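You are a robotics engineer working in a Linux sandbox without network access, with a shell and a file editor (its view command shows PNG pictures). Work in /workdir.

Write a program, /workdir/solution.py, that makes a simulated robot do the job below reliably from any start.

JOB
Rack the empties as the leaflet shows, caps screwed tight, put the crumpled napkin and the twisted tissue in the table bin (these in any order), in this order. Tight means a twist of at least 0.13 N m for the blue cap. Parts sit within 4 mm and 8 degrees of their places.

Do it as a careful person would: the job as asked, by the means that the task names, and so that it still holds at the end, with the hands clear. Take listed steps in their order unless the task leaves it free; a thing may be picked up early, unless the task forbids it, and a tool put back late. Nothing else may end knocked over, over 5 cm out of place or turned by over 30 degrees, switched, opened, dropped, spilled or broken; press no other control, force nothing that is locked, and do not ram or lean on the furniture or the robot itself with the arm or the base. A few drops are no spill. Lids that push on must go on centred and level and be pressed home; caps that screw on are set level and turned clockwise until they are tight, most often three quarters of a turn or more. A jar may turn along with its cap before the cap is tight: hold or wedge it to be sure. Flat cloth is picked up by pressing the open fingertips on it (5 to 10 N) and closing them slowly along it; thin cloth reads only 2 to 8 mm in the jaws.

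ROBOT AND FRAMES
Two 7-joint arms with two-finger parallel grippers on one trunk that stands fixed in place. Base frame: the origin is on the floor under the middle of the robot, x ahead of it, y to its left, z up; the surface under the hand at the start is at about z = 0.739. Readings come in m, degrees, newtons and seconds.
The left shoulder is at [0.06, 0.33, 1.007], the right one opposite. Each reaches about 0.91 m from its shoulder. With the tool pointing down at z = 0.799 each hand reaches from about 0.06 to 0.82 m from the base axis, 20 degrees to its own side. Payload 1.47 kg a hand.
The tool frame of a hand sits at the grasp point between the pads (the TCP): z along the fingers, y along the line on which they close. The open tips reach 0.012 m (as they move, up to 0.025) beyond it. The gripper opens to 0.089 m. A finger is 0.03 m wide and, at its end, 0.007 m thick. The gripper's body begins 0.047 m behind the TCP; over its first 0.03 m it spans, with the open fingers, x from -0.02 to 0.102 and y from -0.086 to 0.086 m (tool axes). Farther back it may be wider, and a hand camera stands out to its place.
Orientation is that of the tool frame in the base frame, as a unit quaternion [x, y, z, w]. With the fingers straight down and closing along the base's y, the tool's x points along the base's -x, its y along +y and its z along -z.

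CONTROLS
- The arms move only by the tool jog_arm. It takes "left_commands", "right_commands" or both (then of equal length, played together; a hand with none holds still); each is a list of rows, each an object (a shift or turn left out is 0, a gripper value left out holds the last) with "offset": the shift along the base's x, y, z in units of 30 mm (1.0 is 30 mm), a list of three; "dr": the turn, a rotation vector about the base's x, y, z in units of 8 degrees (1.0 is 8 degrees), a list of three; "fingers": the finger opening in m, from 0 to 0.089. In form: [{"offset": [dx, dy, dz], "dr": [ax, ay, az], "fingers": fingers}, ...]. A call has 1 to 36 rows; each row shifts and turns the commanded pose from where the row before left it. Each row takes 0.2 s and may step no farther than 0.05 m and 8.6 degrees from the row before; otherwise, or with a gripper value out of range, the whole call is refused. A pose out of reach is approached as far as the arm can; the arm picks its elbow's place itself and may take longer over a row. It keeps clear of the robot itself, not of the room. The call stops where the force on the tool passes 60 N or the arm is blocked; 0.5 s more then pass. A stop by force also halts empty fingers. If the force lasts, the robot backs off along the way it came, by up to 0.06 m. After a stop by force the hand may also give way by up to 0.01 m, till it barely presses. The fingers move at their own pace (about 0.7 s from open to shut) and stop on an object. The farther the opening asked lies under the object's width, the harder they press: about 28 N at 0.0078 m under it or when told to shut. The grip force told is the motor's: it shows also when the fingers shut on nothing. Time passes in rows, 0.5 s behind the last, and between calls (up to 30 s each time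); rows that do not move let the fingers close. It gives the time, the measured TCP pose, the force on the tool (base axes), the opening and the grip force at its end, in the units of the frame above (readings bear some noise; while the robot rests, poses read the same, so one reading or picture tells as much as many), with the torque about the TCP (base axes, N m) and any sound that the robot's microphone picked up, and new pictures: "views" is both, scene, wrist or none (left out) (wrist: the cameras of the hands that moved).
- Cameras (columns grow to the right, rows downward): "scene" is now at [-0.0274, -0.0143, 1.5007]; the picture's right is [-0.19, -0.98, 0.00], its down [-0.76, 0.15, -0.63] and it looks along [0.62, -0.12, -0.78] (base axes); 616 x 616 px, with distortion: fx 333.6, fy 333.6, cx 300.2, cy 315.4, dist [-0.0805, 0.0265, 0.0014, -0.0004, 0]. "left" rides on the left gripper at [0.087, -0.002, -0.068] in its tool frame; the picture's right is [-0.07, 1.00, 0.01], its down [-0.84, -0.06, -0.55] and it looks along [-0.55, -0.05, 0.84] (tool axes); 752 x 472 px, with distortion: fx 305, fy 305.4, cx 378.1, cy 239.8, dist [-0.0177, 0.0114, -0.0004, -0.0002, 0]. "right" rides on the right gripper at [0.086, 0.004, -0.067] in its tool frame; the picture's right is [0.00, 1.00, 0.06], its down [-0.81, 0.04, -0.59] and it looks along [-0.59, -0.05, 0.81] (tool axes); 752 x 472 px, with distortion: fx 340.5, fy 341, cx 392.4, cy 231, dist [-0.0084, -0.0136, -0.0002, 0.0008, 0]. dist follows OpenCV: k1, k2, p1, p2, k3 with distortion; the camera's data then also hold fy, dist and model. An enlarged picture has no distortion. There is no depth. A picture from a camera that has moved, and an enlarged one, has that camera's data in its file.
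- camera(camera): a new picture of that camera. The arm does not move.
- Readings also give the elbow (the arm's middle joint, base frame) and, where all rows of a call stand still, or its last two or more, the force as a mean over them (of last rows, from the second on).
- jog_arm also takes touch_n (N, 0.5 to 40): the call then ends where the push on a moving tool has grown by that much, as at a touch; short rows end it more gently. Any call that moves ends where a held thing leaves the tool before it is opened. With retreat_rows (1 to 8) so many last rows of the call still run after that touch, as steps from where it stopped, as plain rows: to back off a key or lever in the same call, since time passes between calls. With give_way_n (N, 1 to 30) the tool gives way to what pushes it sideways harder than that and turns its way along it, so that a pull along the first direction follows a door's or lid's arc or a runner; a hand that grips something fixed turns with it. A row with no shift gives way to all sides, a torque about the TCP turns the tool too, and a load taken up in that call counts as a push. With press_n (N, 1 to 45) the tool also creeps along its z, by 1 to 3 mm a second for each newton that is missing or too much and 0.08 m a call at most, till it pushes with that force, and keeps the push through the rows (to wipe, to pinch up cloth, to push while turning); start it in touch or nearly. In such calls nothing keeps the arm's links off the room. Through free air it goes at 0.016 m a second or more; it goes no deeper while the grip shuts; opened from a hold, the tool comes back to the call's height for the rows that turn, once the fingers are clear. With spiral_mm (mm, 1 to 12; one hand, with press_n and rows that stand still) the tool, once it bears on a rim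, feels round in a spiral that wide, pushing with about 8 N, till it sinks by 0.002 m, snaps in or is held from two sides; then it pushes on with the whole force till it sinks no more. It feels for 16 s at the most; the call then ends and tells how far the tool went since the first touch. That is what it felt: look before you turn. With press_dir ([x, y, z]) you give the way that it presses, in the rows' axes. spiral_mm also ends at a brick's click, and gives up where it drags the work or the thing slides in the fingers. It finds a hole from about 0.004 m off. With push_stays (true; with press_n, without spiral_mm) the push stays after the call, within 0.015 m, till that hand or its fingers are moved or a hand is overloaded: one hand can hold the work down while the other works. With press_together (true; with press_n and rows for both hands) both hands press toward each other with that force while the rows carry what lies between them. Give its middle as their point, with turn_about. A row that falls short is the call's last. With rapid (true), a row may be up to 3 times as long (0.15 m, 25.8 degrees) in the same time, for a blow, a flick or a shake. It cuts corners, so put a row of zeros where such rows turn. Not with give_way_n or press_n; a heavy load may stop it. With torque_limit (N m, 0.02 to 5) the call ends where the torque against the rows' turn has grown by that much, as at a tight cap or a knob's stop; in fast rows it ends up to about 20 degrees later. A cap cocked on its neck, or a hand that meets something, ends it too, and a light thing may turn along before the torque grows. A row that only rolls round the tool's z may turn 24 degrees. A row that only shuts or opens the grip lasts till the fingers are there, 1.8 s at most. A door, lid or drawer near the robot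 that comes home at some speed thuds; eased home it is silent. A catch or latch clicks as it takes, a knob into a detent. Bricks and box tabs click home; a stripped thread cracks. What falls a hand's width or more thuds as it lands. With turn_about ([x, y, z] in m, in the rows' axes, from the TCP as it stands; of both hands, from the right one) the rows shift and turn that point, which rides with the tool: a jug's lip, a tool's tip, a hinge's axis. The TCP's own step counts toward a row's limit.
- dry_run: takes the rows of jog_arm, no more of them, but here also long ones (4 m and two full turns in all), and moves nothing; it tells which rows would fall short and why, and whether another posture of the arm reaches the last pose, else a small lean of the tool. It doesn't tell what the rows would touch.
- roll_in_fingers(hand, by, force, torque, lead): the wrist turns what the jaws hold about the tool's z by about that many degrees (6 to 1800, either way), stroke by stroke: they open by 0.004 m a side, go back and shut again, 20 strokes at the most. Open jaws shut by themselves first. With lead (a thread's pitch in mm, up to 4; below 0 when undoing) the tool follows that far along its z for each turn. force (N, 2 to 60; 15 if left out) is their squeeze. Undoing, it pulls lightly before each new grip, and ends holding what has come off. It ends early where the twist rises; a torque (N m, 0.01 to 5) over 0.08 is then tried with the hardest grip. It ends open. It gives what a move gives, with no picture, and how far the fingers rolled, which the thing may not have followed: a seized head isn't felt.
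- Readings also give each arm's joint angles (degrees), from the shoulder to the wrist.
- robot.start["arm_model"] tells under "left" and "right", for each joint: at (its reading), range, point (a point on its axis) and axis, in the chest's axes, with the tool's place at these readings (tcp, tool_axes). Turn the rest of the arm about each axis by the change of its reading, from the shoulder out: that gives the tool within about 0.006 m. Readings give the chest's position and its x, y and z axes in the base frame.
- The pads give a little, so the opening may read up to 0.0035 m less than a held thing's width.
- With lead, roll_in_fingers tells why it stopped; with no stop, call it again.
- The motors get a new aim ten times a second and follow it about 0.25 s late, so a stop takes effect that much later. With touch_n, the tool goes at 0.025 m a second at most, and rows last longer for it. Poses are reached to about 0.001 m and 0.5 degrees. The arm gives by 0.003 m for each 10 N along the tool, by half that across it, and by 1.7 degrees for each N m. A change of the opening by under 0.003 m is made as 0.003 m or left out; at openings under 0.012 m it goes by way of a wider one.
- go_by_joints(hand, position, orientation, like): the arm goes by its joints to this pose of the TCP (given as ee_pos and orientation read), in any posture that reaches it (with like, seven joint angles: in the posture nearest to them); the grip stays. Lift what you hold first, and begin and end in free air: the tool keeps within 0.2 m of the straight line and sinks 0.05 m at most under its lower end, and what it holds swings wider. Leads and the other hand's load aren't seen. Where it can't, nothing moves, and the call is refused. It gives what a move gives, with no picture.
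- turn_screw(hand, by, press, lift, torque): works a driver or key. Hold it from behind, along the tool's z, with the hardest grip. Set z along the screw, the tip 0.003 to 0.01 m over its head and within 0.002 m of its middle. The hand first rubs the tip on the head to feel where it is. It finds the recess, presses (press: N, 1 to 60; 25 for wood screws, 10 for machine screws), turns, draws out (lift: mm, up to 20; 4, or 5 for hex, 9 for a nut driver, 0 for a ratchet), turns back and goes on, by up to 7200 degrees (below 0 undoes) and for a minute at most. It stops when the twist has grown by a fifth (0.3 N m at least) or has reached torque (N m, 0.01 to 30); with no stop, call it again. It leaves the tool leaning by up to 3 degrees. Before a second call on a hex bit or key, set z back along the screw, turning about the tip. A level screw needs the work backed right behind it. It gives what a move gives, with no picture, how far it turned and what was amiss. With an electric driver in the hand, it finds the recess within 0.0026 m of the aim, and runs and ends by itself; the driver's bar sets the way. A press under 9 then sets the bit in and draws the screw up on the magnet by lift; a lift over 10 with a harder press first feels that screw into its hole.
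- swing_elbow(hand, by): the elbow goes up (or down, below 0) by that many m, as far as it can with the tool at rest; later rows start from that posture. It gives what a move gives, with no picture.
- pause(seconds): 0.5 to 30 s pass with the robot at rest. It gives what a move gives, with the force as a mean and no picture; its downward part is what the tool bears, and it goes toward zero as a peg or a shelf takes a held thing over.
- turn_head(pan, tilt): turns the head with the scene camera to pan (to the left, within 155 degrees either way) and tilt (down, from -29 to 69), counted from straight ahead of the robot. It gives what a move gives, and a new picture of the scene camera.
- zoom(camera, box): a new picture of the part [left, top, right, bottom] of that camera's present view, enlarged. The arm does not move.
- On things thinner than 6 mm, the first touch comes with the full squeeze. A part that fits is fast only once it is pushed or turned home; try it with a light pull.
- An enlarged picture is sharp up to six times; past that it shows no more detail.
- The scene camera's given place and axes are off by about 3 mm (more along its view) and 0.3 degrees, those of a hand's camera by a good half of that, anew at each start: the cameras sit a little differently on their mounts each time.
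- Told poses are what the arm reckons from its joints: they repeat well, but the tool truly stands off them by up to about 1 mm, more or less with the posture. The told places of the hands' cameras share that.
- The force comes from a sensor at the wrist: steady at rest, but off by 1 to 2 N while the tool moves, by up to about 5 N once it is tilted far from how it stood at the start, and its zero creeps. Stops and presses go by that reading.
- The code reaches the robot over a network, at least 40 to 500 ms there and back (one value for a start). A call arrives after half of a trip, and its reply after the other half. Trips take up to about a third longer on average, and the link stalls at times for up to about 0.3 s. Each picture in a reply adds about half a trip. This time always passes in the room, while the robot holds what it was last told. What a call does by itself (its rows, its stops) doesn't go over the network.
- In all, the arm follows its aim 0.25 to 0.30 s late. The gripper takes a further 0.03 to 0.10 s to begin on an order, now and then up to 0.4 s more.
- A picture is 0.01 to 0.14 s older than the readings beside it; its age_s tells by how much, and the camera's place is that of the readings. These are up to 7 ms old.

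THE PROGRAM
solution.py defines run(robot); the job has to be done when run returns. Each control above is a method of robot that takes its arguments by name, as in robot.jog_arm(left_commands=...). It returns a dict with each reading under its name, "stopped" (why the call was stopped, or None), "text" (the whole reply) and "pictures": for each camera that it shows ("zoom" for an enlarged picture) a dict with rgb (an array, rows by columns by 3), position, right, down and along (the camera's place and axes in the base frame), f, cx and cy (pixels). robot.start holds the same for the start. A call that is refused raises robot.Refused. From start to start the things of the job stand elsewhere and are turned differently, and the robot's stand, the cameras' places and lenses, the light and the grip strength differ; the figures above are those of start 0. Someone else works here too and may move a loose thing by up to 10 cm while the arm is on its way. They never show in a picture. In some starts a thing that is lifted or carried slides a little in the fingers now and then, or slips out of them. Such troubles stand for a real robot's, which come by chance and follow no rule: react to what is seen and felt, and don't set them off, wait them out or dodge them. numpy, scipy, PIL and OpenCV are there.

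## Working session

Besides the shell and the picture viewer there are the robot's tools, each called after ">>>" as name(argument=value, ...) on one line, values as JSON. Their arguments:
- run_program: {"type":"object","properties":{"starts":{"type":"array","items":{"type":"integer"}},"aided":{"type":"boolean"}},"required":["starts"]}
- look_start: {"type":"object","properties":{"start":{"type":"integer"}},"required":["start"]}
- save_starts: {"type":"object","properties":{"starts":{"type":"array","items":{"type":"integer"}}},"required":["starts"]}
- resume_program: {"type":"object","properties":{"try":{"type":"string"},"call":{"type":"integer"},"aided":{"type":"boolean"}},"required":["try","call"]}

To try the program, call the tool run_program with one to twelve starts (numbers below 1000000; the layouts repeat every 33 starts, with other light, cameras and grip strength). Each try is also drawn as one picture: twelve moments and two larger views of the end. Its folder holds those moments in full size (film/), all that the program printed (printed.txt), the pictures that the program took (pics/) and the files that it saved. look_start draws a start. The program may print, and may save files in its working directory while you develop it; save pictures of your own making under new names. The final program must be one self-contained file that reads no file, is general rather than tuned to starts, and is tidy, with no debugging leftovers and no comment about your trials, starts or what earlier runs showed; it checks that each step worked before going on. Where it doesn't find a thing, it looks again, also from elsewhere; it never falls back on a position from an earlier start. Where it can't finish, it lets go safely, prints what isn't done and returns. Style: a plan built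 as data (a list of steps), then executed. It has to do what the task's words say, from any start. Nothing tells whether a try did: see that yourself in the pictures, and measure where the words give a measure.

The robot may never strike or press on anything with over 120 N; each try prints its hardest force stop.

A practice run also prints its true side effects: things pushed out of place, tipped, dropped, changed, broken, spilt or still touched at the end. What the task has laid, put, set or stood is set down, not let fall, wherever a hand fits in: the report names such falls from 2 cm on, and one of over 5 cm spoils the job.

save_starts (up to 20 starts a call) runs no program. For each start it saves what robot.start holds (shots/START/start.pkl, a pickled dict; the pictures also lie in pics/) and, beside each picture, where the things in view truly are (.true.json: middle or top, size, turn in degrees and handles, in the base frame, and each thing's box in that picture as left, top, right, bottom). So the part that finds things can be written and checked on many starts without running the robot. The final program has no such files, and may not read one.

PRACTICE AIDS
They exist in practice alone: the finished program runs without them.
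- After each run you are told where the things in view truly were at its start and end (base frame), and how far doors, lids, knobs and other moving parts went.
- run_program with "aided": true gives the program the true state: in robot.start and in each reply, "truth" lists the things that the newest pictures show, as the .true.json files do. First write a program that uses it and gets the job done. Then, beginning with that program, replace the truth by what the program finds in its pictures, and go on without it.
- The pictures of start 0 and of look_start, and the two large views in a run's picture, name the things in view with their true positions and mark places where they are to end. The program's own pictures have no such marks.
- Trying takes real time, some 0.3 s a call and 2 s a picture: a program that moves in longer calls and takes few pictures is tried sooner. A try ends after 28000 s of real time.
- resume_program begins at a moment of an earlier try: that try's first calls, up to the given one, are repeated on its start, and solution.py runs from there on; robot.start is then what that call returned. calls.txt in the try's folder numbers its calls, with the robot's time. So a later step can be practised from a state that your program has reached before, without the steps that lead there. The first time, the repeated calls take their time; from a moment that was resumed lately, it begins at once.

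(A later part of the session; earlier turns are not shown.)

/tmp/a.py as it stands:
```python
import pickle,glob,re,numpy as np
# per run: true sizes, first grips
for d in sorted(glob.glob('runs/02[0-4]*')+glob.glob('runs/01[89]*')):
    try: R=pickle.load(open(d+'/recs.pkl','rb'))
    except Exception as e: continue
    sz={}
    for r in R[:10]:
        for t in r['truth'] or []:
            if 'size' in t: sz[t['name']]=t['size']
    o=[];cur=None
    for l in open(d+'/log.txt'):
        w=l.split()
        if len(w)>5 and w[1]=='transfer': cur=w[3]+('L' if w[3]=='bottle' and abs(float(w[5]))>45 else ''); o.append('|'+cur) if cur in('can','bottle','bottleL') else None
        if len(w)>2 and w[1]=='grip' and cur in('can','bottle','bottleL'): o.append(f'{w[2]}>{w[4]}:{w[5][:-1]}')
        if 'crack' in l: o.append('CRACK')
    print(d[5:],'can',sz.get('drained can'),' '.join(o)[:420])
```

```bash
cd /workdir; dev/sum 036; sed -i "s/glob.glob('runs\/02\[0-4\]\*')+glob.glob('runs\/01\[89\]\*')/glob.glob('runs\/'+__import__('sys').argv[1]+'*')/" /tmp/a.py; cp /tmp/a.py dev/grips.py; python3 dev/grips.py 036
```

```text
036_start34 d13.0 |botr0 g3.0 d15.5 |botr-55 g3.9 d9.2 |botr0 g1.8 d9.2 |capr0 q[139]cap.11 
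   [139] >> screw on cap (back left): the cap is not where it was
    |capr0 m-0.07 d15.5 t100! t8! |capr16 m-0.09 d16.6 t115! t12! |canl32 <heard: crack> 
   [298] >> rack can (back right): the fingers missed the can
    |canl32 q[324]can.51 q[326]can.49 
   [338] >> rack can (back right): the fingers missed the can
    |canl32 
   [406] >> rack can (back right): the fingers missed the can
    |canl32 q[431]can.48 q[435]can.38 
   [447] >> rack can (back right): the fingers missed the can
    |canl48 q[502]can.50 q[506]can.41 g1.1 L[510]e23f20 L[520]e23f1 
   [520] >> rack can (back right): it has slid too far in the fingers
    L[521]e24f0 L[526]e24f1 |canr-10 g1.3 L[564]e5f4 L[569]e5f0 |glar0 d10.4 |glar0 d10.3 |cupl8 g2.4 d10.1 |papl16 g13.3 |papl-10 g10.3 real 1121 cpu 105 clock 1107.7 MB 540
036_start44 d11.6 |botr24 g2.4 d10.4 |botr-55 g0.7 g2.0 d9.4 |botr16 g1.6 d8.5 |capl24 m-0.10 q[176]neck.52 d17.5 t17! t8! |capr16 m-0.08 d16.0 t21! t8! |canr24 g4.0 d10.2 |glar16 d10.6 |glar0 d10.2 |cupl8 g2.9 d9.3 |papl0 g9.5 |papl0 g12.2 real 774 cpu 68 clock 766.9 MB 405
036_start46 d12.6 <left hand out of reach, approached as fa> <left hand out of reach, approached as fa> <left hand out of reach, approached as fa> 
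   [39] >> get bearings: the left arm fell short of its aim
    d12.1 <left hand out of reach, approached as fa> <left hand out of reach, approached as fa> <left hand out of reach, approached as fa> 
   [79] >> get bearings: the left arm fell short of its aim
    <left hand out of reach, approached as fa> <left hand out of reach, approached as fa> <left hand out of reach, approached as fa> <left hand out of reach, approached as fa> 
   [96] >> get bearings: the left arm fell short of its aim
    d12.0 |botr8 g1.4 d9.1 |botr-65 
   [212] >> rack bottle (back middle): the bottle is not where it was
    |botr-65 g3.9 d11.7 |botr-10 g2.9 d8.3 q[278]bottle.55 |capr0 q[287]cap.11 
   [287] >> screw on cap (back left): the cap is not where it was
    |capr0 m-0.10 d15.6 t118! t4! |capr-10 m-0.06 d15.3 t117! t6! |canr0 g4.9 d10.2 |glar8 d10.0 |glar40 d10.9 |cupr16 g2.8 d10.0 |papr24 g11.8 |papr-20 g9.4 real 930 cpu 100 clock 928.0 MB 548
036_start47 d13.3 |botr0 g3.1 d9.2 |botr57 g3.6 
   [108] >> rack bottle (back middle): stopped in row 3 (right hand): the held thing left the tool; the commanded
    |botr-55 g4.3 L[138]e5f6 L[143]e7f0 |botr-10 g3.3 d10.1 |capr0 m-0.10 d14.6 t116! t8! |capr0 m-0.09 d13.7 t108! t7! |canr8 g4.1 d8.9 |glar0 q[277]glass.08 
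   [277] >> rack glass (front left): the glass is not where it was
    |glar-10 d9.8 |glar16 d9.6 |cupr0 g3.5 d10.5 |papr0 g9.1 |papr16 g11.8 real 779 cpu 86 clock 762.6 MB 405
036_start49 d15.7 |botr24 g2.8 d8.8 |botr-65 g2.7 L[103]e4f2 L[109]e4f1 d7.4 |botr8 g3.0 d10.0 |capl8 q[146]cap.19 
   [146] >> screw on cap (back left): the cap is not where it was
    |capl8 m-0.09 d14.8 t78! t10! |capr16 m-0.12 d14.9 t20! t10! |canr0 g4.2 d9.5 |glar8 d10.1 |glar16 d9.6 |cupl8 g3.5 d10.5 |papl0 g10.1 |papl0 g12.9 real 797 cpu 91 clock 792.5 MB 538
036_start52 d13.5 |botl24 g2.2 d10.0 |botr57 g2.5 L[106]e5f2 L[111]e5f1 |botr0 g2.7 d10.5 |capl0 m-0.06 d15.0 t39! t4! |capr0 m-0.12 d14.4 t38! t6! |canr0 g3.9 d10.1 |glar8 d10.6 |glar16 d10.3 |cupl0 g7.5 d11.4 |papl8 g14.6 |papl-10 g10.9 real 791 cpu 73 clock 803.0 MB 404
036_start34 can [0.051, 0.051, 0.13] |bottle 24.1>25.2:3.0 |bottleL 50.2>51.1:3.9 |bottle 24.1>25.2:1.8 |can CRACK 48.6>48.2:0.1 52.2>52.6:0.1 47.6>47.5:0.0 51.5>51.5:0.0 46.6>46.4:0.0 50.4>50.4:0.0 |can 48.6>48.2:0.2 52.2>52.6:0.1 47.6>47.5:0.0 51.5>51.5:0.0 46.6>46.4:0.0 50.4>50.4:0.1 |can 48.6>48.2:0.0 52.2>52.6:0.1 47.6>47.5:0.4 51.5>51.5:0.0 46.6>46.1:0.0 50.1>50.0:0.1 |can 48.6>47.9:0.0 51.9>51.8:0.1 47.6>47.2:0.0 51.2>51.1:0.0 46.6>46.1:0.1 50.1>
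036_start44 can [0.05, 0.05, 0.127] |bottle 23.6>24.8:2.4 |bottleL 49.2>49.3:0.7 53.3>53.2:0.1 48.2>48.8:2.0 |bottle 23.6>24.5:1.6 |can 47.6>49.5:4.0
036_start46 can [0.055, 0.055, 0.139] |bottle 26.0>26.5:1.4 |bottleL |bottleL 54.2>54.7:3.9 |bottle 26.0>26.5:0.0 30.5>30.4:0.0 25.0>25.9:2.9 |can 52.3>54.0:4.9
036_start47 can [0.052, 0.052, 0.131] |bottle 24.4>25.7:3.1 |bottleL 50.8>51.6:3.6 |bottleL 50.6>52.1:4.3 |bottle 24.3>25.7:3.3 |can 49.2>50.9:4.1
036_start49 can [0.053, 0.053, 0.134] |bottle 25.1>26.2:2.8 |bottleL 52.4>53.6:2.7 |bottle 25.1>26.2:3.0 |can 50.7>52.5:4.2
036_start52 can [0.051, 0.051, 0.128] |bottle 23.9>25.0:2.2 |bottleL 49.8>49.9:2.5 |bottle 23.9>25.0:2.7 |can 48.2>49.5:3.9
```

```bash
cd /workdir; awk -F'[][]' '$2>=278 && $2<=290' runs/036_start34/moves.txt | cut -c1-220; grep -B4 -i crack runs/019_start34/moves.txt | cut -c1-200; awk -F'[][]' '$2>=28 && $2<=40' runs/036_start46/moves.txt | cut -c1-260
```

```text
[278] 504.7 l 3r  (0.396 0.230 1.300 -17 49) F [0.5, 1.4, -0.6] T [-0.18, -0.02, -0.16] w 0.0688 0.0 q [36, -52, -9, 124, -18, 60, 13]  
[279] 506.6 l 6r  (0.535 0.221 1.194 -14 43) F [0.2, 1.3, -0.1] T [-0.15, 0.01, -0.12] w 0.0688 0.1 q [37, -29, -19, 125, -16, 40, 10]  
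[280] 507.9 l swing_elbow  (0.535 0.221 1.193 -14 43) F [0.3, 1.2, -0.6] T [-0.17, -0.02, -0.12] w 0.0688 0.1 q [16, -27, -3, 125, 0, 39, -1]  
[281] 509.8 l 6r  (0.673 0.211 1.087 -12 38) F [0.2, 1.1, -0.2] T [-0.15, 0.0, -0.1] w 0.0688 0.2 q [15, 3, -5, 110, 2, 30, -3]  
[282] 512.4 l 6r  (0.813 0.203 0.981 -10 32) F [0.5, 1.1, -0.7] T [-0.16, 0.0, -0.1] w 0.0688 0.1 q [13, 38, -4, 74, 4, 36, -3]  
[283] 514.4 l 3r  (0.812 0.202 0.918 -10 32) F [0.3, 1.2, -0.6] T [-0.18, -0.01, -0.09] w 0.0688 0.0 q [12, 41, -4, 79, 5, 28, -4]  
[284] camera {'camera': 'left'}
[284]   near can q=0.69 err[0.3 -0.4 0.0] tilt 0/0.0 moved [-0.1 -0.5]
[285] 517.9 l 13r {'touch_n': 4.0} (0.813 0.202 0.853 -10 32) F [0.3, 1.2, -0.7] T [-0.18, -0.01, -0.09] w 0.0688 0.1 q [12, 47, -3, 81, 6, 21, -4]  
[285]   down short -1.8
[286] camera {'camera': 'left'}
[286]   near can q=0.75 err[-0.2 -0.5 0.0] tilt 0/0.0 moved [-0.5 -0.2]
[287] 520.3 l 3r  (0.813 0.201 0.853 -10 32) F [0.3, 1.1, -0.6] T [-0.15, 0.01, -0.09] w 0.0482 0.1 q [12, 47, -3, 81, 5, 21, -4] stopped in row 3 (left hand): the held thing left the tool; the commanded pose is now the 
[287]   grip 48.6 -> 48.2 0.1N
[288] 521.4 l pause  (0.813 0.201 0.853 -10 32) F [0.4, 1.0, -0.6] T [-0.15, 0.02, -0.07] w 0.0482 0.0 q [12, 47, -3, 81, 5, 20, -4]  
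[289] 522.5 l pause  (0.813 0.201 0.853 -10 32) F [0.4, 1.1, -0.6] T [-0.16, 0.02, -0.09] w 0.0482 0.0 q [12, 47, -3, 81, 5, 20, -4]  
[290] 523.8 l 3r  (0.813 0.201 0.853 -10 32) F [0.4, 1.1, -0.6] T [-0.16, 0.01, -0.09] w 0.0526 0.1 q [12, 47, -3, 81, 5, 20, -4]  
[290]   grip 52.2 -> 52.6 0.1N
[265] 479.7 l 1r  (0.812 0.202 0.918 -10 32) F [0.0, 1.3, -0.6] T [-0.19, -0.04, -0.1] w 0.0688 0.1 q [23, 43, -18, 78, 22, 29, -13]  
[266] 483.0 l 13r {'touch_n': 4.0} (0.813 0.202 0.855 -10 32) F [0.3, 1.1, -0.6] T [-0.17, -0.02, -0.08] w 0.0688 0.0 q [21, 48, -15, 80, 24, 22, -16]  
[267] camera {'camera': 'left'}
[267]   near can q=0.85 err[-0.6 -0.5 -0.0] tilt 0/0.0 moved [-0.8 -0.2]
[268] 485.2 l 1r  (0.813 0.202 0.855 -10 32) F [0.0, 1.0, 1.8] T [-0.11, -0.03, -0.07] w 0.0454 16.4 q [21, 48, -15, 80, 24, 22, -16]  heard: crack
[28] 71.6 r 5r  (0.188 -0.688 0.994 -70 0) F [0.2, -0.6, -0.1] T [0.09, 0.05, -0.01] w 0.02 0.0 q [-54, -19, -15, 131, -5, 67, 4]  
[29] 73.3 r 5r  (0.236 -0.641 1.096 -60 13) F [-0.1, -0.3, -0.1] T [0.03, 0.01, 0.0] w 0.0196 0.0 q [-51, -34, -7, 130, -5, 72, 3]  
[30] 75.0 r 5r  (0.286 -0.593 1.198 -49 25) F [0.4, 0.0, -0.5] T [-0.02, 0.04, -0.03] w 0.0196 0.0 q [-45, -41, -2, 122, -3, 74, 2]  
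[31] 76.7 r 5r  (0.335 -0.547 1.301 -38 38) F [0.0, -0.3, -0.1] T [0.04, 0.0, 0.01] w 0.02 0.0 q [-39, -42, 0, 112, 1, 72, -1]  
[32] 78.5 l 5r  (0.409 0.033 1.224 -48 64) F [-0.7, -0.5, -0.1] T [0.05, -0.06, 0.14] w 0.0887 0.1 q [50, -40, -8, 143, 8, 14, -15]  
[33] 80.3 l 5r  (0.469 -0.070 1.146 -62 63) F [-0.9, 0.2, -0.1] T [-0.01, -0.07, 0.11] w 0.0887 0.0 q [100, -23, -51, 131, 23, 2, -44]  
[34] 81.5 l swing_elbow  (0.469 -0.070 1.147 -62 63) F [-0.9, -0.2, 0.0] T [0.03, -0.07, 0.14] w 0.0887 0.1 q [94, -20, -44, 130, 40, 4, -57]  
[35] 83.3 l 5r  (0.530 -0.170 1.071 -76 62) F [-0.8, -0.2, -0.9] T [-0.07, -0.09, 0.12] w 0.0887 0.0 q [166, -28, -112, 107, 41, 11, -75]  
[36] 84.3 l swing_elbow  (0.530 -0.170 1.071 -76 62) F [-0.6, -0.3, -0.2] T [0.01, -0.06, 0.11] w 0.0887 0.0 q [170, -25, -117, 106, 50, 14, -81]  
[37] 86.0 l 5r  (0.575 -0.248 1.012 -87 60) F [-1.1, -0.3, -0.4] T [-0.01, -0.1, 0.17] w 0.0887 0.0 q [175, -74, -98, 78, -47, 29, -31]  left hand out of reach, approached as far as the arm can: row 4 (row 4: joint 1 at its end (1 is at the shoulder); short by
[38] 86.8 l 2r  (0.576 -0.248 1.012 -87 60) F [-0.4, 0.1, -0.4] T [-0.05, -0.05, 0.09] w 0.0887 0.1 q [175, -77, -95, 78, -52, 31, -29]  left hand out of reach, approached as far as the arm can: row 1 (row 1: joint 1 at its end (1 is at the shoulder); short by
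[39] 87.7 l 2r  (0.577 -0.247 1.011 -87 60) F [-0.7, 0.3, -0.3] T [-0.04, -0.07, 0.11] w 0.0887 0.2 q [175, -77, -95, 78, -52, 31, -29]  left hand out of reach, approached as far as the arm can: row 1 (row 1: joint 1 at its end (1 is at the shoulder); short by
[39] >> get bearings: the left arm fell short of its aim
[40] 88.8 l pause  (0.577 -0.247 1.011 -87 60) F [-0.8, 0.1, -0.2] T [-0.01, -0.08, 0.13] w 0.0887 0.1 q [175, -77, -95, 78, -52, 31, -29]  
```

```bash
cd /workdir; ls; wc -l src/*.py
```

```text
dev
out
pics
runs
shots
solution.py
src
start0
    74 src/00_head.py
    31 src/05_steps.py
   330 src/10_world.py
    95 src/15_hand.py
   192 src/20_view.py
   208 src/25_find.py
    83 src/27_stock.py
   414 src/30_plan.py
   156 src/40_arms.py
   535 src/50_job.py
  2118 total
```

```bash
cd /workdir; cat src/00_head.py src/05_steps.py src/10_world.py src/15_hand.py
```

```text
"""Clear the table: rack the empties as the leaflet shows, cap the bottles, bin the waste paper.

A hand's pose is written (x, y, z, yaw, tilt): the fingers always close along a level line, yaw is
the bearing of the hand's camera side and a positive tilt raises that side. Lengths are in metres,
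angles in degrees.
"""
from collections import Counter
from dataclasses import dataclass, field, replace
from functools import lru_cache, partial
from itertools import product

import cv2
import numpy as np
from scipy import ndimage
from scipy.optimize import least_squares
from scipy.sparse.csgraph import dijkstra
from scipy.spatial.transform import Rotation

UP = np.array([0.0, 0.0, 1.0])
SIDES = ("left", "right")
ROUGH_LEVEL = 0.739     # of the table, as the task tells it; the true level is seen and felt
ALL_ROUND = np.arange(-180.0, 180.0, 10.0)


class Setback(Exception):
    """A step went wrong in a way that a fresh look and another attempt may mend."""


def unit(v):
    return v / np.maximum(np.linalg.norm(v, axis=-1, keepdims=True), 1e-12)


def dot(a, b):
    return np.sum(a * b, axis=-1)


def bearing(angle):
    """The level unit vector at this angle from the base's x."""
    a = np.radians(angle)
    return np.stack([np.cos(a), np.sin(a), np.zeros_like(a)], axis=-1)


def angle_of(v):
    return np.degrees(np.arctan2(v[..., 1], v[..., 0]))


def wrap(angle):
    return (angle + 180.0) % 360.0 - 180.0


def gap(a, b):
    """The level distance between two points."""
    return float(np.hypot(a[0] - b[0], a[1] - b[1]))


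def tool_axes(yaw, tilt):
    """The tool's x, y and z as the columns of a matrix."""
    yaw, tilt = np.broadcast_arrays(np.asarray(yaw, float), np.asarray(tilt, float))
    out, t = bearing(yaw), np.radians(tilt)[..., None]
    return np.stack([out * np.cos(t) + UP * np.sin(t), bearing(yaw - 90.0),
                     out * np.sin(t) - UP * np.cos(t)], axis=-1)


def raised(pose, rise):
    return pose + [0, 0, rise, 0, 0]


def between(a, b, step, turn):
    """Poses from just after a up to b, at most a step and a turn apart."""
    d = np.asarray(b) - a
    n = int(np.ceil(max(np.linalg.norm(d[:3]) / step, np.hypot(d[3], d[4]) / turn, 1.0)))
    return a + d * (np.arange(1, n + 1) / n)[:, None]


# ---------------------------------------------------------------------------------------------
# The plan
# ---------------------------------------------------------------------------------------------

@dataclass(frozen=True, eq=False)
class Step:
    action: str         # the method of Job that carries it out
    thing: str = None
    hole: str = None    # of the caddy, as seen by one who reads the leaflet

    def __str__(self):
        return " ".join(filter(None, (self.action.replace("_", " "), self.thing, self.hole and f"({self.hole})")))


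PLAN = [
    Step("get_bearings"),
    Step("free_the_hemmed_in"),
    Step("rack", "bottle", "back left"),
    Step("rack", "bottle", "back middle"),
    Step("screw_on", "cap", "back left"),
    Step("screw_on", "cap", "back middle"),
    Step("rack", "can", "back right"),
    Step("rack", "glass", "front left"),
    Step("rack", "glass", "front middle"),
    Step("rack", "cup", "front right"),
    Step("throw_away", "paper"),
    Step("throw_away", "paper"),
    Step("look_it_over"),
]


# ---------------------------------------------------------------------------------------------
# The things of the job
# ---------------------------------------------------------------------------------------------

# How the inner or upper side of an edge differs from the other one, in brightness and in blueness.
ANY, BRIGHTER, BLUER, LESS_BLUE = (0, 0), (1, 0), (0, 1), (0, -1)
# The part of a ring that shows. A rim shows whole from its own end, an end-on ring only from near the axis.
FRONT, BACK, WHOLE, RIM, END_ON = range(5)


@dataclass(frozen=True)
class Kind:
    """A round thing at scale 1: its shape, its looks and how it is held."""
    name: str
    profile: tuple          # (height, radius) from the foot up
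    rings: tuple = ()       # edges round it: (height, radius, part, contrast)
    sides: tuple = ()       # stretches of its silhouette: (from height, to height, contrast)
    patches: tuple = ()     # level discs of one colour: (height, radius, colour)
    rest: tuple = ()        # when it lies: how high its middle is, and how far its top dips
    bite: float = 0.0       # how far below the top the fingertips reach
    squeeze: tuple = ()     # how far under its width the fingers close on it as it stands, and as it lies
    likely: float = 0.2     # how well it has to match the pictures to count as seen


KINDS = {kind.name: kind for kind in (
    Kind("bottle", rest=(.0256, 2.0), bite=0.014, squeeze=(.0028, .0042),
         profile=((0, .020), (.003, .0255), (.007, .028), (.120, .028), (.130, .026), (.142, .0205), (.152, .0140),
                  (.172, .0134)),
         rings=((.1555, .0152, FRONT, BLUER), (.1585, .0135, FRONT, LESS_BLUE),
                (.1585, .0152, BACK, BLUER), (.1555, .0130, BACK, LESS_BLUE),
                (.157, .0154, END_ON, ANY), (.157, .0128, END_ON, ANY), (.121, .028, END_ON, ANY),
                (.108, .028, FRONT, LESS_BLUE), (.064, .028, FRONT, BRIGHTER),
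                (.008, .028, FRONT, BRIGHTER), (.001, .0215, FRONT, BRIGHTER)),
         sides=((.012, .055, ANY), (.076, .104, BLUER), (.118, .145, ANY)),
         patches=((.088, .023, "blue"), (.030, .015, "other"), (.135, .010, "other"))),
    Kind("can", rest=(.0263, 0.0), bite=0.028, squeeze=(.0025, .0025),
         profile=((0, .022), (.011, .0263), (.120, .0263), (.134, .0222)),
         rings=((.134, .0218, RIM, ANY), (.134, .0218, RIM, ANY), (.116, .0263, FRONT, BLUER),
                (.116, .0263, FRONT, BLUER), (.012, .0263, RIM, ANY)),
         sides=((.014, .058, ANY), (.072, .118, ANY)),
         patches=((.065, .012, "yellow"), (.105, .008, "yellow"), (.134, .014, "other"))),
    Kind("glass", rest=(.0272, -2.3), bite=0.025, squeeze=(.005, .005), likely=0.33,
         profile=((0, .0255), (.088, .029)),
         rings=((.088, .0290, WHOLE, ANY), (.088, .0290, BACK, ANY), (.088, .0275, FRONT, ANY),
                (.010, .0235, WHOLE, ANY), (0, .0255, FRONT, ANY)),
         sides=((.008, .038, ANY), (.048, .078, ANY)),
         patches=((.050, .015, "other"), (.010, .015, "amber"), (.080, .018, "other"))),
    Kind("cup", rest=(.0255, -5.5), bite=0.022, squeeze=(.007, .008), likely=0.4,
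         profile=((0, .022), (.069, .0272), (.072, .0295)),
         rings=((.0712, .0296, WHOLE, ANY), (.0712, .0296, BACK, ANY), (.0712, .0268, FRONT, ANY),
                (0, .022, FRONT, ANY)),
         sides=((.006, .030, ANY), (.039, .063, ANY)),
         patches=((.072, .024, "pale"),)),
    Kind("cap", rest=(.0163, 0.0), bite=0.012, squeeze=(.012, .012), likely=0.3,
         profile=((0, .0163), (.015, .0163)),
         rings=((.0147, .0160, BACK, ANY), (.0147, .0160, BACK, BLUER), (.015, .0148, FRONT, ANY),
                (.0003, .0158, FRONT, ANY), (.0003, .0158, FRONT, BLUER)),
         sides=((.002, .013, BLUER),),
         patches=((.015, .012, "blue"),)),
    Kind("bin", likely=0.35,
         profile=((0, .0592), (.124, .0685), (.130, .070)),
         rings=((.128, .0712, BACK, BLUER), (.128, .0708, WHOLE, ANY), (.129, .0672, WHOLE, ANY),
                (0, .0592, FRONT, ANY)),
         sides=((.010, .055, ANY), (.070, .115, BLUER)),
         patches=((.130, .050, "dark"), (.065, .040, "dark"))),
    Kind("paper", profile=((0, .6), (.2, 1), (.8, 1), (1, .6))),
)}
NECK = replace(KINDS["bottle"], rings=KINDS["bottle"].rings[:7], sides=((.162, .170, ANY),))
CAP_SEATED = 0.0125     # how far a tight cap reaches down over the neck
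PAPER_MIDDLE = 0.015    # the height of a paper's middle above the table
PAPER_PINCH = 0.012     # the opening that holds a paper


@dataclass(eq=False)
class Thing:
    kind: Kind
    foot: np.ndarray        # the middle of its underside
    axis: np.ndarray        # from the foot to the top
    scale: np.ndarray       # along the axis, and across it

    @property
    def profile(self):
        return (np.array(self.kind.profile) * self.scale).T

    @property
    def height(self):
        return self.profile[0, -1]

    @property
    def middle(self):
        return self.at(self.height / 2)

    @property
    def upright(self):
        return self.axis[2] > 0.9

    @property
    def toppled(self):
        return not self.upright and self.kind.name != "paper"

    def set_down(self, spot, yaw=0.0):
        """The thing standing on a spot; a paper lies there, along this bearing."""
        if self.kind.name == "paper":
            return replace(self, foot=spot + PAPER_MIDDLE * UP - bearing(yaw) * self.height / 2, axis=bearing(yaw))
        return replace(self, foot=spot, axis=UP)

    def laid_down(self, spot, yaw):
        """The thing on its side with its middle over a spot and its top toward a bearing, or over many such."""
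        rise, dip = self.kind.rest
        axis = unit(bearing(yaw) - np.tan(np.radians(dip)) * UP)
        return replace(self, foot=spot + rise * self.scale[1] * UP - axis * self.height / 2, axis=axis)

    def at(self, height):
        return self.foot + height * self.axis

    def radius(self, height):
        return np.interp(height, *self.profile)

    def skin(self, levels=9):
        """Points all over its surface."""
        heights = np.union1d(np.linspace(0, self.height, levels), self.profile[0])[:, None, None]
        one = unit(np.cross(self.axis, [0.6, 0.0, 0.8]))
        turn = np.linspace(0, 2 * np.pi, 16, endpoint=False)[:, None]
        spokes = np.cos(turn) * one + np.sin(turn) * np.cross(self.axis, one)
        return (self.at(heights) + self.radius(heights) * spokes).reshape(-1, 3)

    def distance(self, points):
        """How far points lie outside it."""
        along = (points - self.foot) @ self.axis
        beside = np.linalg.norm(points - self.at(along[..., None]), axis=-1) - self.radius(along)
        if self.kind.name == "bin":
            beside = np.maximum(beside, np.minimum(-beside - 0.007, 1.0) * (along > 0.01))
        return outside(beside, np.maximum(-along, along - self.height))

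    def outline(self, eye):
        """Points on the edges that an eye sees, the edges' directions and contrasts, and which of them face it.

        The foot and the axis may hold many poses at once.
        """
        foot, axis = self.foot[..., None, :], self.axis[..., None, :]
        if self.kind.name == "cap":     # its outline is the same from both ends
            away = dot(eye - foot, axis)[..., None] < self.height / 2
            foot, axis = foot + away * self.height * axis, np.where(away, -axis, axis)
        rise = dot(eye - foot, axis)
        out = eye - foot - rise[..., None] * axis
        span, out = np.linalg.norm(out, axis=-1), unit(out)
        rings = np.repeat([(*ring, *contrast) for *ring, contrast in self.kind.rings], 24, axis=0)
        sides = np.repeat([(height, *contrast) for low, high, contrast in self.kind.sides
                           for height in np.linspace(low, high, 5)], 2, axis=0)
        height = np.concatenate([rings[:, 0], sides[:, 0]]) * self.scale[0]
        radius = np.concatenate([rings[:, 1] * self.scale[1], self.radius(height[len(rings):])])
        slope = (self.radius(height + 0.001) - self.radius(height - 0.001)) / 0.002
        index = np.arange(len(height))
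        ring, hand = index < len(rings), (-1) ** index
        grazing = (radius + slope * (rise - height)) / np.maximum(span, 1e-6)
        turn = np.where(ring, (index + 0.38 * (index // 24)) * np.pi / 12, np.arccos(np.clip(grazing, -1, 1)) * hand)
        spoke = np.cos(turn)[..., None] * out + np.sin(turn)[..., None] * np.cross(axis, out)
        direction = np.where(ring[:, None], np.cross(axis, spoke), hand[:, None] * (axis + slope[:, None] * spoke))
        front, beyond = np.cos(turn) >= grazing, (rise - height) * np.sign(height - self.height / 2)
        shows = front, ~front, True, front | (beyond > 0), span < 0.6 * beyond
        facing = np.where(ring, np.choose(np.resize(rings[:, 2], len(ring)).astype(int), shows), np.abs(grazing) < 0.9)
        return (foot + height[:, None] * axis + radius[:, None] * spoke, direction,
                np.vstack([rings[:, 3:], sides[:, 1:]]), facing)


def carried(load, place, axes):
    """A load, which is a thing given in the tool frame, in the base frame."""
    return replace(load, foot=place + load.foot @ axes.T, axis=load.axis @ axes.T)


def as_load(thing, place, axes):
    return replace(thing, foot=(thing.foot - place) @ axes, axis=thing.axis @ axes)


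def outside(*beyond):
    """The distance from a body, given how far points lie beyond each pair of its faces."""
    beyond = np.array(np.broadcast_arrays(*beyond))
    return np.linalg.norm(np.maximum(beyond, 0), axis=0) + np.minimum(beyond.max(0), 0)


def border(corners, count):
    """Points along the sides of a polygon, and the sides' directions."""
    corners = np.asarray(corners, float)
    sides = np.roll(corners, -1, axis=0) - corners
    points = corners[:, None] + np.linspace(0.06, 0.94, count)[:, None] * sides[:, None]
    return points.reshape(-1, 3), np.repeat(unit(sides), count, axis=0)


@dataclass(eq=False)
class Fixture:
    """Something that stands on the table and faces the robot. Its own axes run right, back and up."""
    place: np.ndarray
    yaw: float              # the bearing of its back
    scale: float = 1.0

    def point(self, local):
        """Base coordinates of its own; the place and the yaw may hold many poses at once."""
        right, back, up = np.moveaxis(np.asarray(local, float) * self.scale, -1, 0)[..., None]
        place, yaw = self.place, np.asarray(self.yaw)
        if yaw.ndim:
            place, yaw = place[:, None], yaw[:, None]
        return place + right * bearing(yaw - 90) + back * bearing(yaw) + up * UP

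    def local(self, points):
        return [(points - self.place) @ axis for axis in (bearing(self.yaw - 90), bearing(self.yaw), UP)]

    def outline(self, eye):
        """Its edges, run so that the brighter side lies on their left."""
        points, directions = self.edges()
        start = self.point(points)
        return start, self.point(points + directions) - start, np.array([BRIGHTER]), True


class Caddy(Fixture):
    HALF = np.array([0.135, 0.090])
    TOP, FLOOR = 0.040, 0.006
    HOLES = {"back left": (-.09, .045, .0293), "back middle": (0, .045, .0293), "back right": (.09, .045, .0278),
             "front left": (-.09, -.038, .0280), "front middle": (0, -.038, .0280), "front right": (.09, -.038, .0260)}

    def hole(self, name):
        """The middle of a hole's floor."""
        return self.point([*self.HOLES[name][:2], self.FLOOR])

    def face(self, margin=0.0):
        return [(*(self.HALF + margin) * corner, self.TOP) for corner in ((-1, -1), (1, -1), (1, 1), (-1, 1))]

    def edges(self):
        turn = np.arange(0.0, 360.0, 10.0)
        rims = [([u, v, self.TOP] + r * bearing(turn), bearing(turn - 90)) for u, v, r in self.HOLES.values()]
        return [np.vstack(part) for part in zip(border(self.face(), 16), *rims)]

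    def patches(self):
        """Points that look pale, and points that do not."""
        webs = [(u, v, self.TOP) for u in (-.045, .045) for v in (-.04, 0, .04)]
        holes = np.array([(u, v + 0.012, self.TOP) for u, v, _ in self.HOLES.values()])
        return np.vstack([webs, border(self.face(-0.012), 3)[0]]), np.vstack([holes, border(self.face(0.015), 4)[0]])

    def skin(self):
        top = np.array(self.face())
        return self.point(np.vstack([top, top * [1, 1, 0]]))

    def distance(self, points):
        right, back, up = self.local(points)
        half = self.HALF * self.scale
        return outside(np.abs(right) - half[0], np.abs(back) - half[1], up - self.TOP * self.scale)


class Leaflet(Fixture):
    """A board that leans back. Its place is the middle of its lower edge."""
    HALF, RIDGE, TOP, DEPTH = 0.210, 0.142, 0.268, 0.195

    def face(self, margin=0.0):
        half, low, high = self.HALF + margin, -margin / self.TOP, 1 + margin / self.TOP
        return [(u, self.RIDGE * k, self.TOP * k) for u, k in ((-half, low), (half, low), (half, high), (-half, high))]

    def edges(self):
        return border(self.face(), 24)

    def patches(self):
        return border(self.face(-0.02), 5)[0], border(self.face(0.02), 5)[0]

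    def skin(self):
        return self.point([*self.face(), (-self.HALF, self.DEPTH, 0), (self.HALF, self.DEPTH, 0)])

    def distance(self, points):
        right, back, up = (v / self.scale for v in self.local(points))
        before = (up * self.RIDGE - back * self.TOP) / np.hypot(self.TOP, self.RIDGE)
        return outside(np.abs(right) - self.HALF, np.max([before, up - self.TOP, back - self.DEPTH], axis=0)) * self.scale


@dataclass
class Table:
    WIDTH = 1.29
    centre: np.ndarray
    yaw: float
    half: np.ndarray

    def point(self, deep, wide):
        """The point of the top at these fractions (-1 to 1) away from the robot and to the left."""
        deep, wide = np.broadcast_arrays(np.asarray(deep, float), np.asarray(wide, float))
        return (self.centre + deep[..., None] * self.half[0] * bearing(self.yaw)
                + wide[..., None] * self.half[1] * bearing(self.yaw + 90))

    def grid(self, step):
        deep, wide = (np.arange(-1, 1, step / half) for half in self.half)
        return self.point(deep[:, None], wide[None, :])

    def distance(self, points):
        """How far points lie from the wall that stands at the table's right end."""
        return (points - self.centre) @ bearing(self.yaw + 90) + self.half[1]


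@dataclass
class World:
    """What is known of the table and all that is on it."""
    table: Table
    caddy: Caddy = None
    leaflet: Leaflet = None
    bin: Thing = None
    loose: list = field(default_factory=list)
    done: list = field(default_factory=list)        # steps of the plan
    setbacks: int = 0                               # in the present step

    @property
    def level(self):
        return self.table.centre[2]

    def racked(self, step):
        """The thing of a step as it sits when the step is done."""
        thing = Thing(KINDS[step.thing], self.caddy.hole(step.hole), UP, np.full(2, self.caddy.scale))
        if step.thing == "cap":
            thing.foot = thing.at((KINDS["bottle"].profile[-1][0] - CAP_SEATED) * self.caddy.scale)
        return thing

    def in_caddy(self):
        return [self.racked(step) for step in self.done if step.hole]

    def bodies(self):
        return [body for body in (self.caddy, self.leaflet, self.bin, *self.loose, *self.in_caddy()) if body]

    def after(self, thing, *moved):
        """The world as it would be with a loose thing taken away, or moved."""
        return replace(self, loose=[other for other in self.loose if other is not thing] + list(moved))

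    def missing(self):
        """How many things of each name the open steps need that are not known to lie on the table."""
        needed = Counter(step.thing for step in PLAN if step.thing and step not in self.done)
        return needed - Counter(thing.kind.name for thing in self.loose)


# ---------------------------------------------------------------------------------------------
# The shape and reach of the arms
# ---------------------------------------------------------------------------------------------

SHOULDER = {"left": np.array([0.06, 0.33, 1.007]), "right": np.array([0.06, -0.33, 1.007])}
WIDE_OPEN = 0.088
FINGER_LINK = 0.055


def splay(opening):
    """The angle, in radians, of the links that carry the fingers."""
    return np.arcsin((opening / 2 - 0.0088) / FINGER_LINK)


def fingertip(opening):
    """How far the fingertips reach beyond the TCP."""
    return FINGER_LINK * np.cos(splay(opening)) - 0.0293


def hand_parts(opening):
    """Convex parts of a hand in its tool frame, each a stack of sections (z, x from, x to, y from, y to)."""
    tip, pad, knee = fingertip(opening), opening / 2, splay(opening) + 0.47
    knee_y, knee_z = FINGER_LINK * np.sin(knee) + 0.036, FINGER_LINK * np.cos(knee) - 0.089
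    finger = [
        [(tip, -.016, .016, pad, pad + .007), (tip - .015, -.016, .016, pad, pad + .014),
         (tip - .055, -.016, .016, pad, pad + .020)],
        [(tip - .042, -.010, .010, pad + .005, pad + .020), (knee_z, -.010, .010, pad, knee_y),
         (-.095, -.010, .010, .020, .052)],
    ]
    body = [
        [(-.047, -.023, .023, -.030, .030), (-.075, -.026, .026, -.052, .052), (-.140, -.037, .037, -.052, .052)],
        [(-.062, .070, .113, -.020, .020), (-.110, .070, .113, -.020, .020), (-.140, .030, .050, -.020, .020)],
        [(-.092, -.058, -.030, -.020, .020), (-.126, -.058, -.030, -.020, .020)],
        [(-.140, -.042, .042, -.042, .042), (-.300, -.045, .045, -.045, .045)],
    ]
    mirrored = [[(z, x0, x1, -y1, -y0) for z, x0, x1, y0, y1 in part] for part in finger]
    return [np.array(part) for part in (finger[0], mirrored[0], finger[1], mirrored[1], *body)]


def corners_of(part):
    return np.array([(x, y, z) for z, x0, x1, y0, y1 in part for x in (x0, x1) for y in (y0, y1)])


def surface_of(part):
    """Points all over a part, the closer together the nearer it is to the fingertips."""
    step = 0.011 if part[0, 0] > -0.1 else 0.03

    def spread(a, b):
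        return np.linspace(a, b, int(abs(b - a) / step) + 2)

    levels = np.unique(np.concatenate([spread(a, b) for a, b in zip(part[:, 0], part[1:, 0])]))
    points = []
    for z in levels:
        x0, x1, y0, y1 = (np.interp(-z, -part[:, 0], side) for side in part.T[1:])
        points += [(x, y, z) for x in spread(x0, x1) for y in spread(y0, y1)
                   if z == levels[-1] or x in (x0, x1) or y in (y0, y1)]
    return np.array(points)


@lru_cache(maxsize=None)
def hand_points(millimetres):
    """Points on the two fingers, and on the rest of the hand, at this opening."""
    clouds = [surface_of(part) for part in hand_parts(millimetres / 1000)]
    return np.vstack(clouds[:2]), np.vstack(clouds[2:])


def to_base(poses, points):
    """Points of the tool frame in the base frame, for one pose or many."""
    return poses[..., None, :3] + points @ np.swapaxes(tool_axes(poses[..., 3], poses[..., 4]), -1, -2)


def posture(side, poses):
    """For the elbow-up arm at these poses: its slack in reaching them, the last joint's roll, elbow and wrist."""
    upper, lower = 0.2977, 0.3512
    axes = tool_axes(poses[..., 3], poses[..., 4])
    along, target = axes[..., 2], poses[..., :3] - SHOULDER[side]
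    forearm = ahead = unit(target * [1, 1, 0])
    for _ in range(8):
        offset = unit(forearm - along * dot(forearm, along)[..., None])
        wrist = target - 0.247 * along - 0.076 * offset
        span = np.linalg.norm(wrist, axis=-1, keepdims=True)
        reach, out = np.clip(span, 0.1, upper + lower - 1e-4), unit(wrist * [1, 1, 0])
        bend = np.arccos((lower ** 2 + reach ** 2 - upper ** 2) / (2 * lower * reach))
        slope = np.arccos(wrist[..., 2:] / span) + bend
        forearm = out * np.sin(slope + 0.2225) + UP * np.cos(slope + 0.2225)
    guess = poses[..., 3] - angle_of(target)
    roll = np.degrees(np.arctan2(dot(np.cross(axes[..., 0], offset), along), dot(offset, axes[..., 0])))
    roll = guess + wrap(roll - guess)
    slack = np.min([0.632 - span[..., 0], span[..., 0] - 0.27, dot(wrist, ahead) - 0.04,
                    (156 - np.abs(roll)) / 1000, (60 - np.abs(roll - guess)) / 1000,
                    (0.97 - dot(forearm, along)) / 2], axis=0)
    wrist = wrist + SHOULDER[side]
    return slack, roll, wrist - lower * (out * np.sin(slope) + UP * np.cos(slope)), wrist
```

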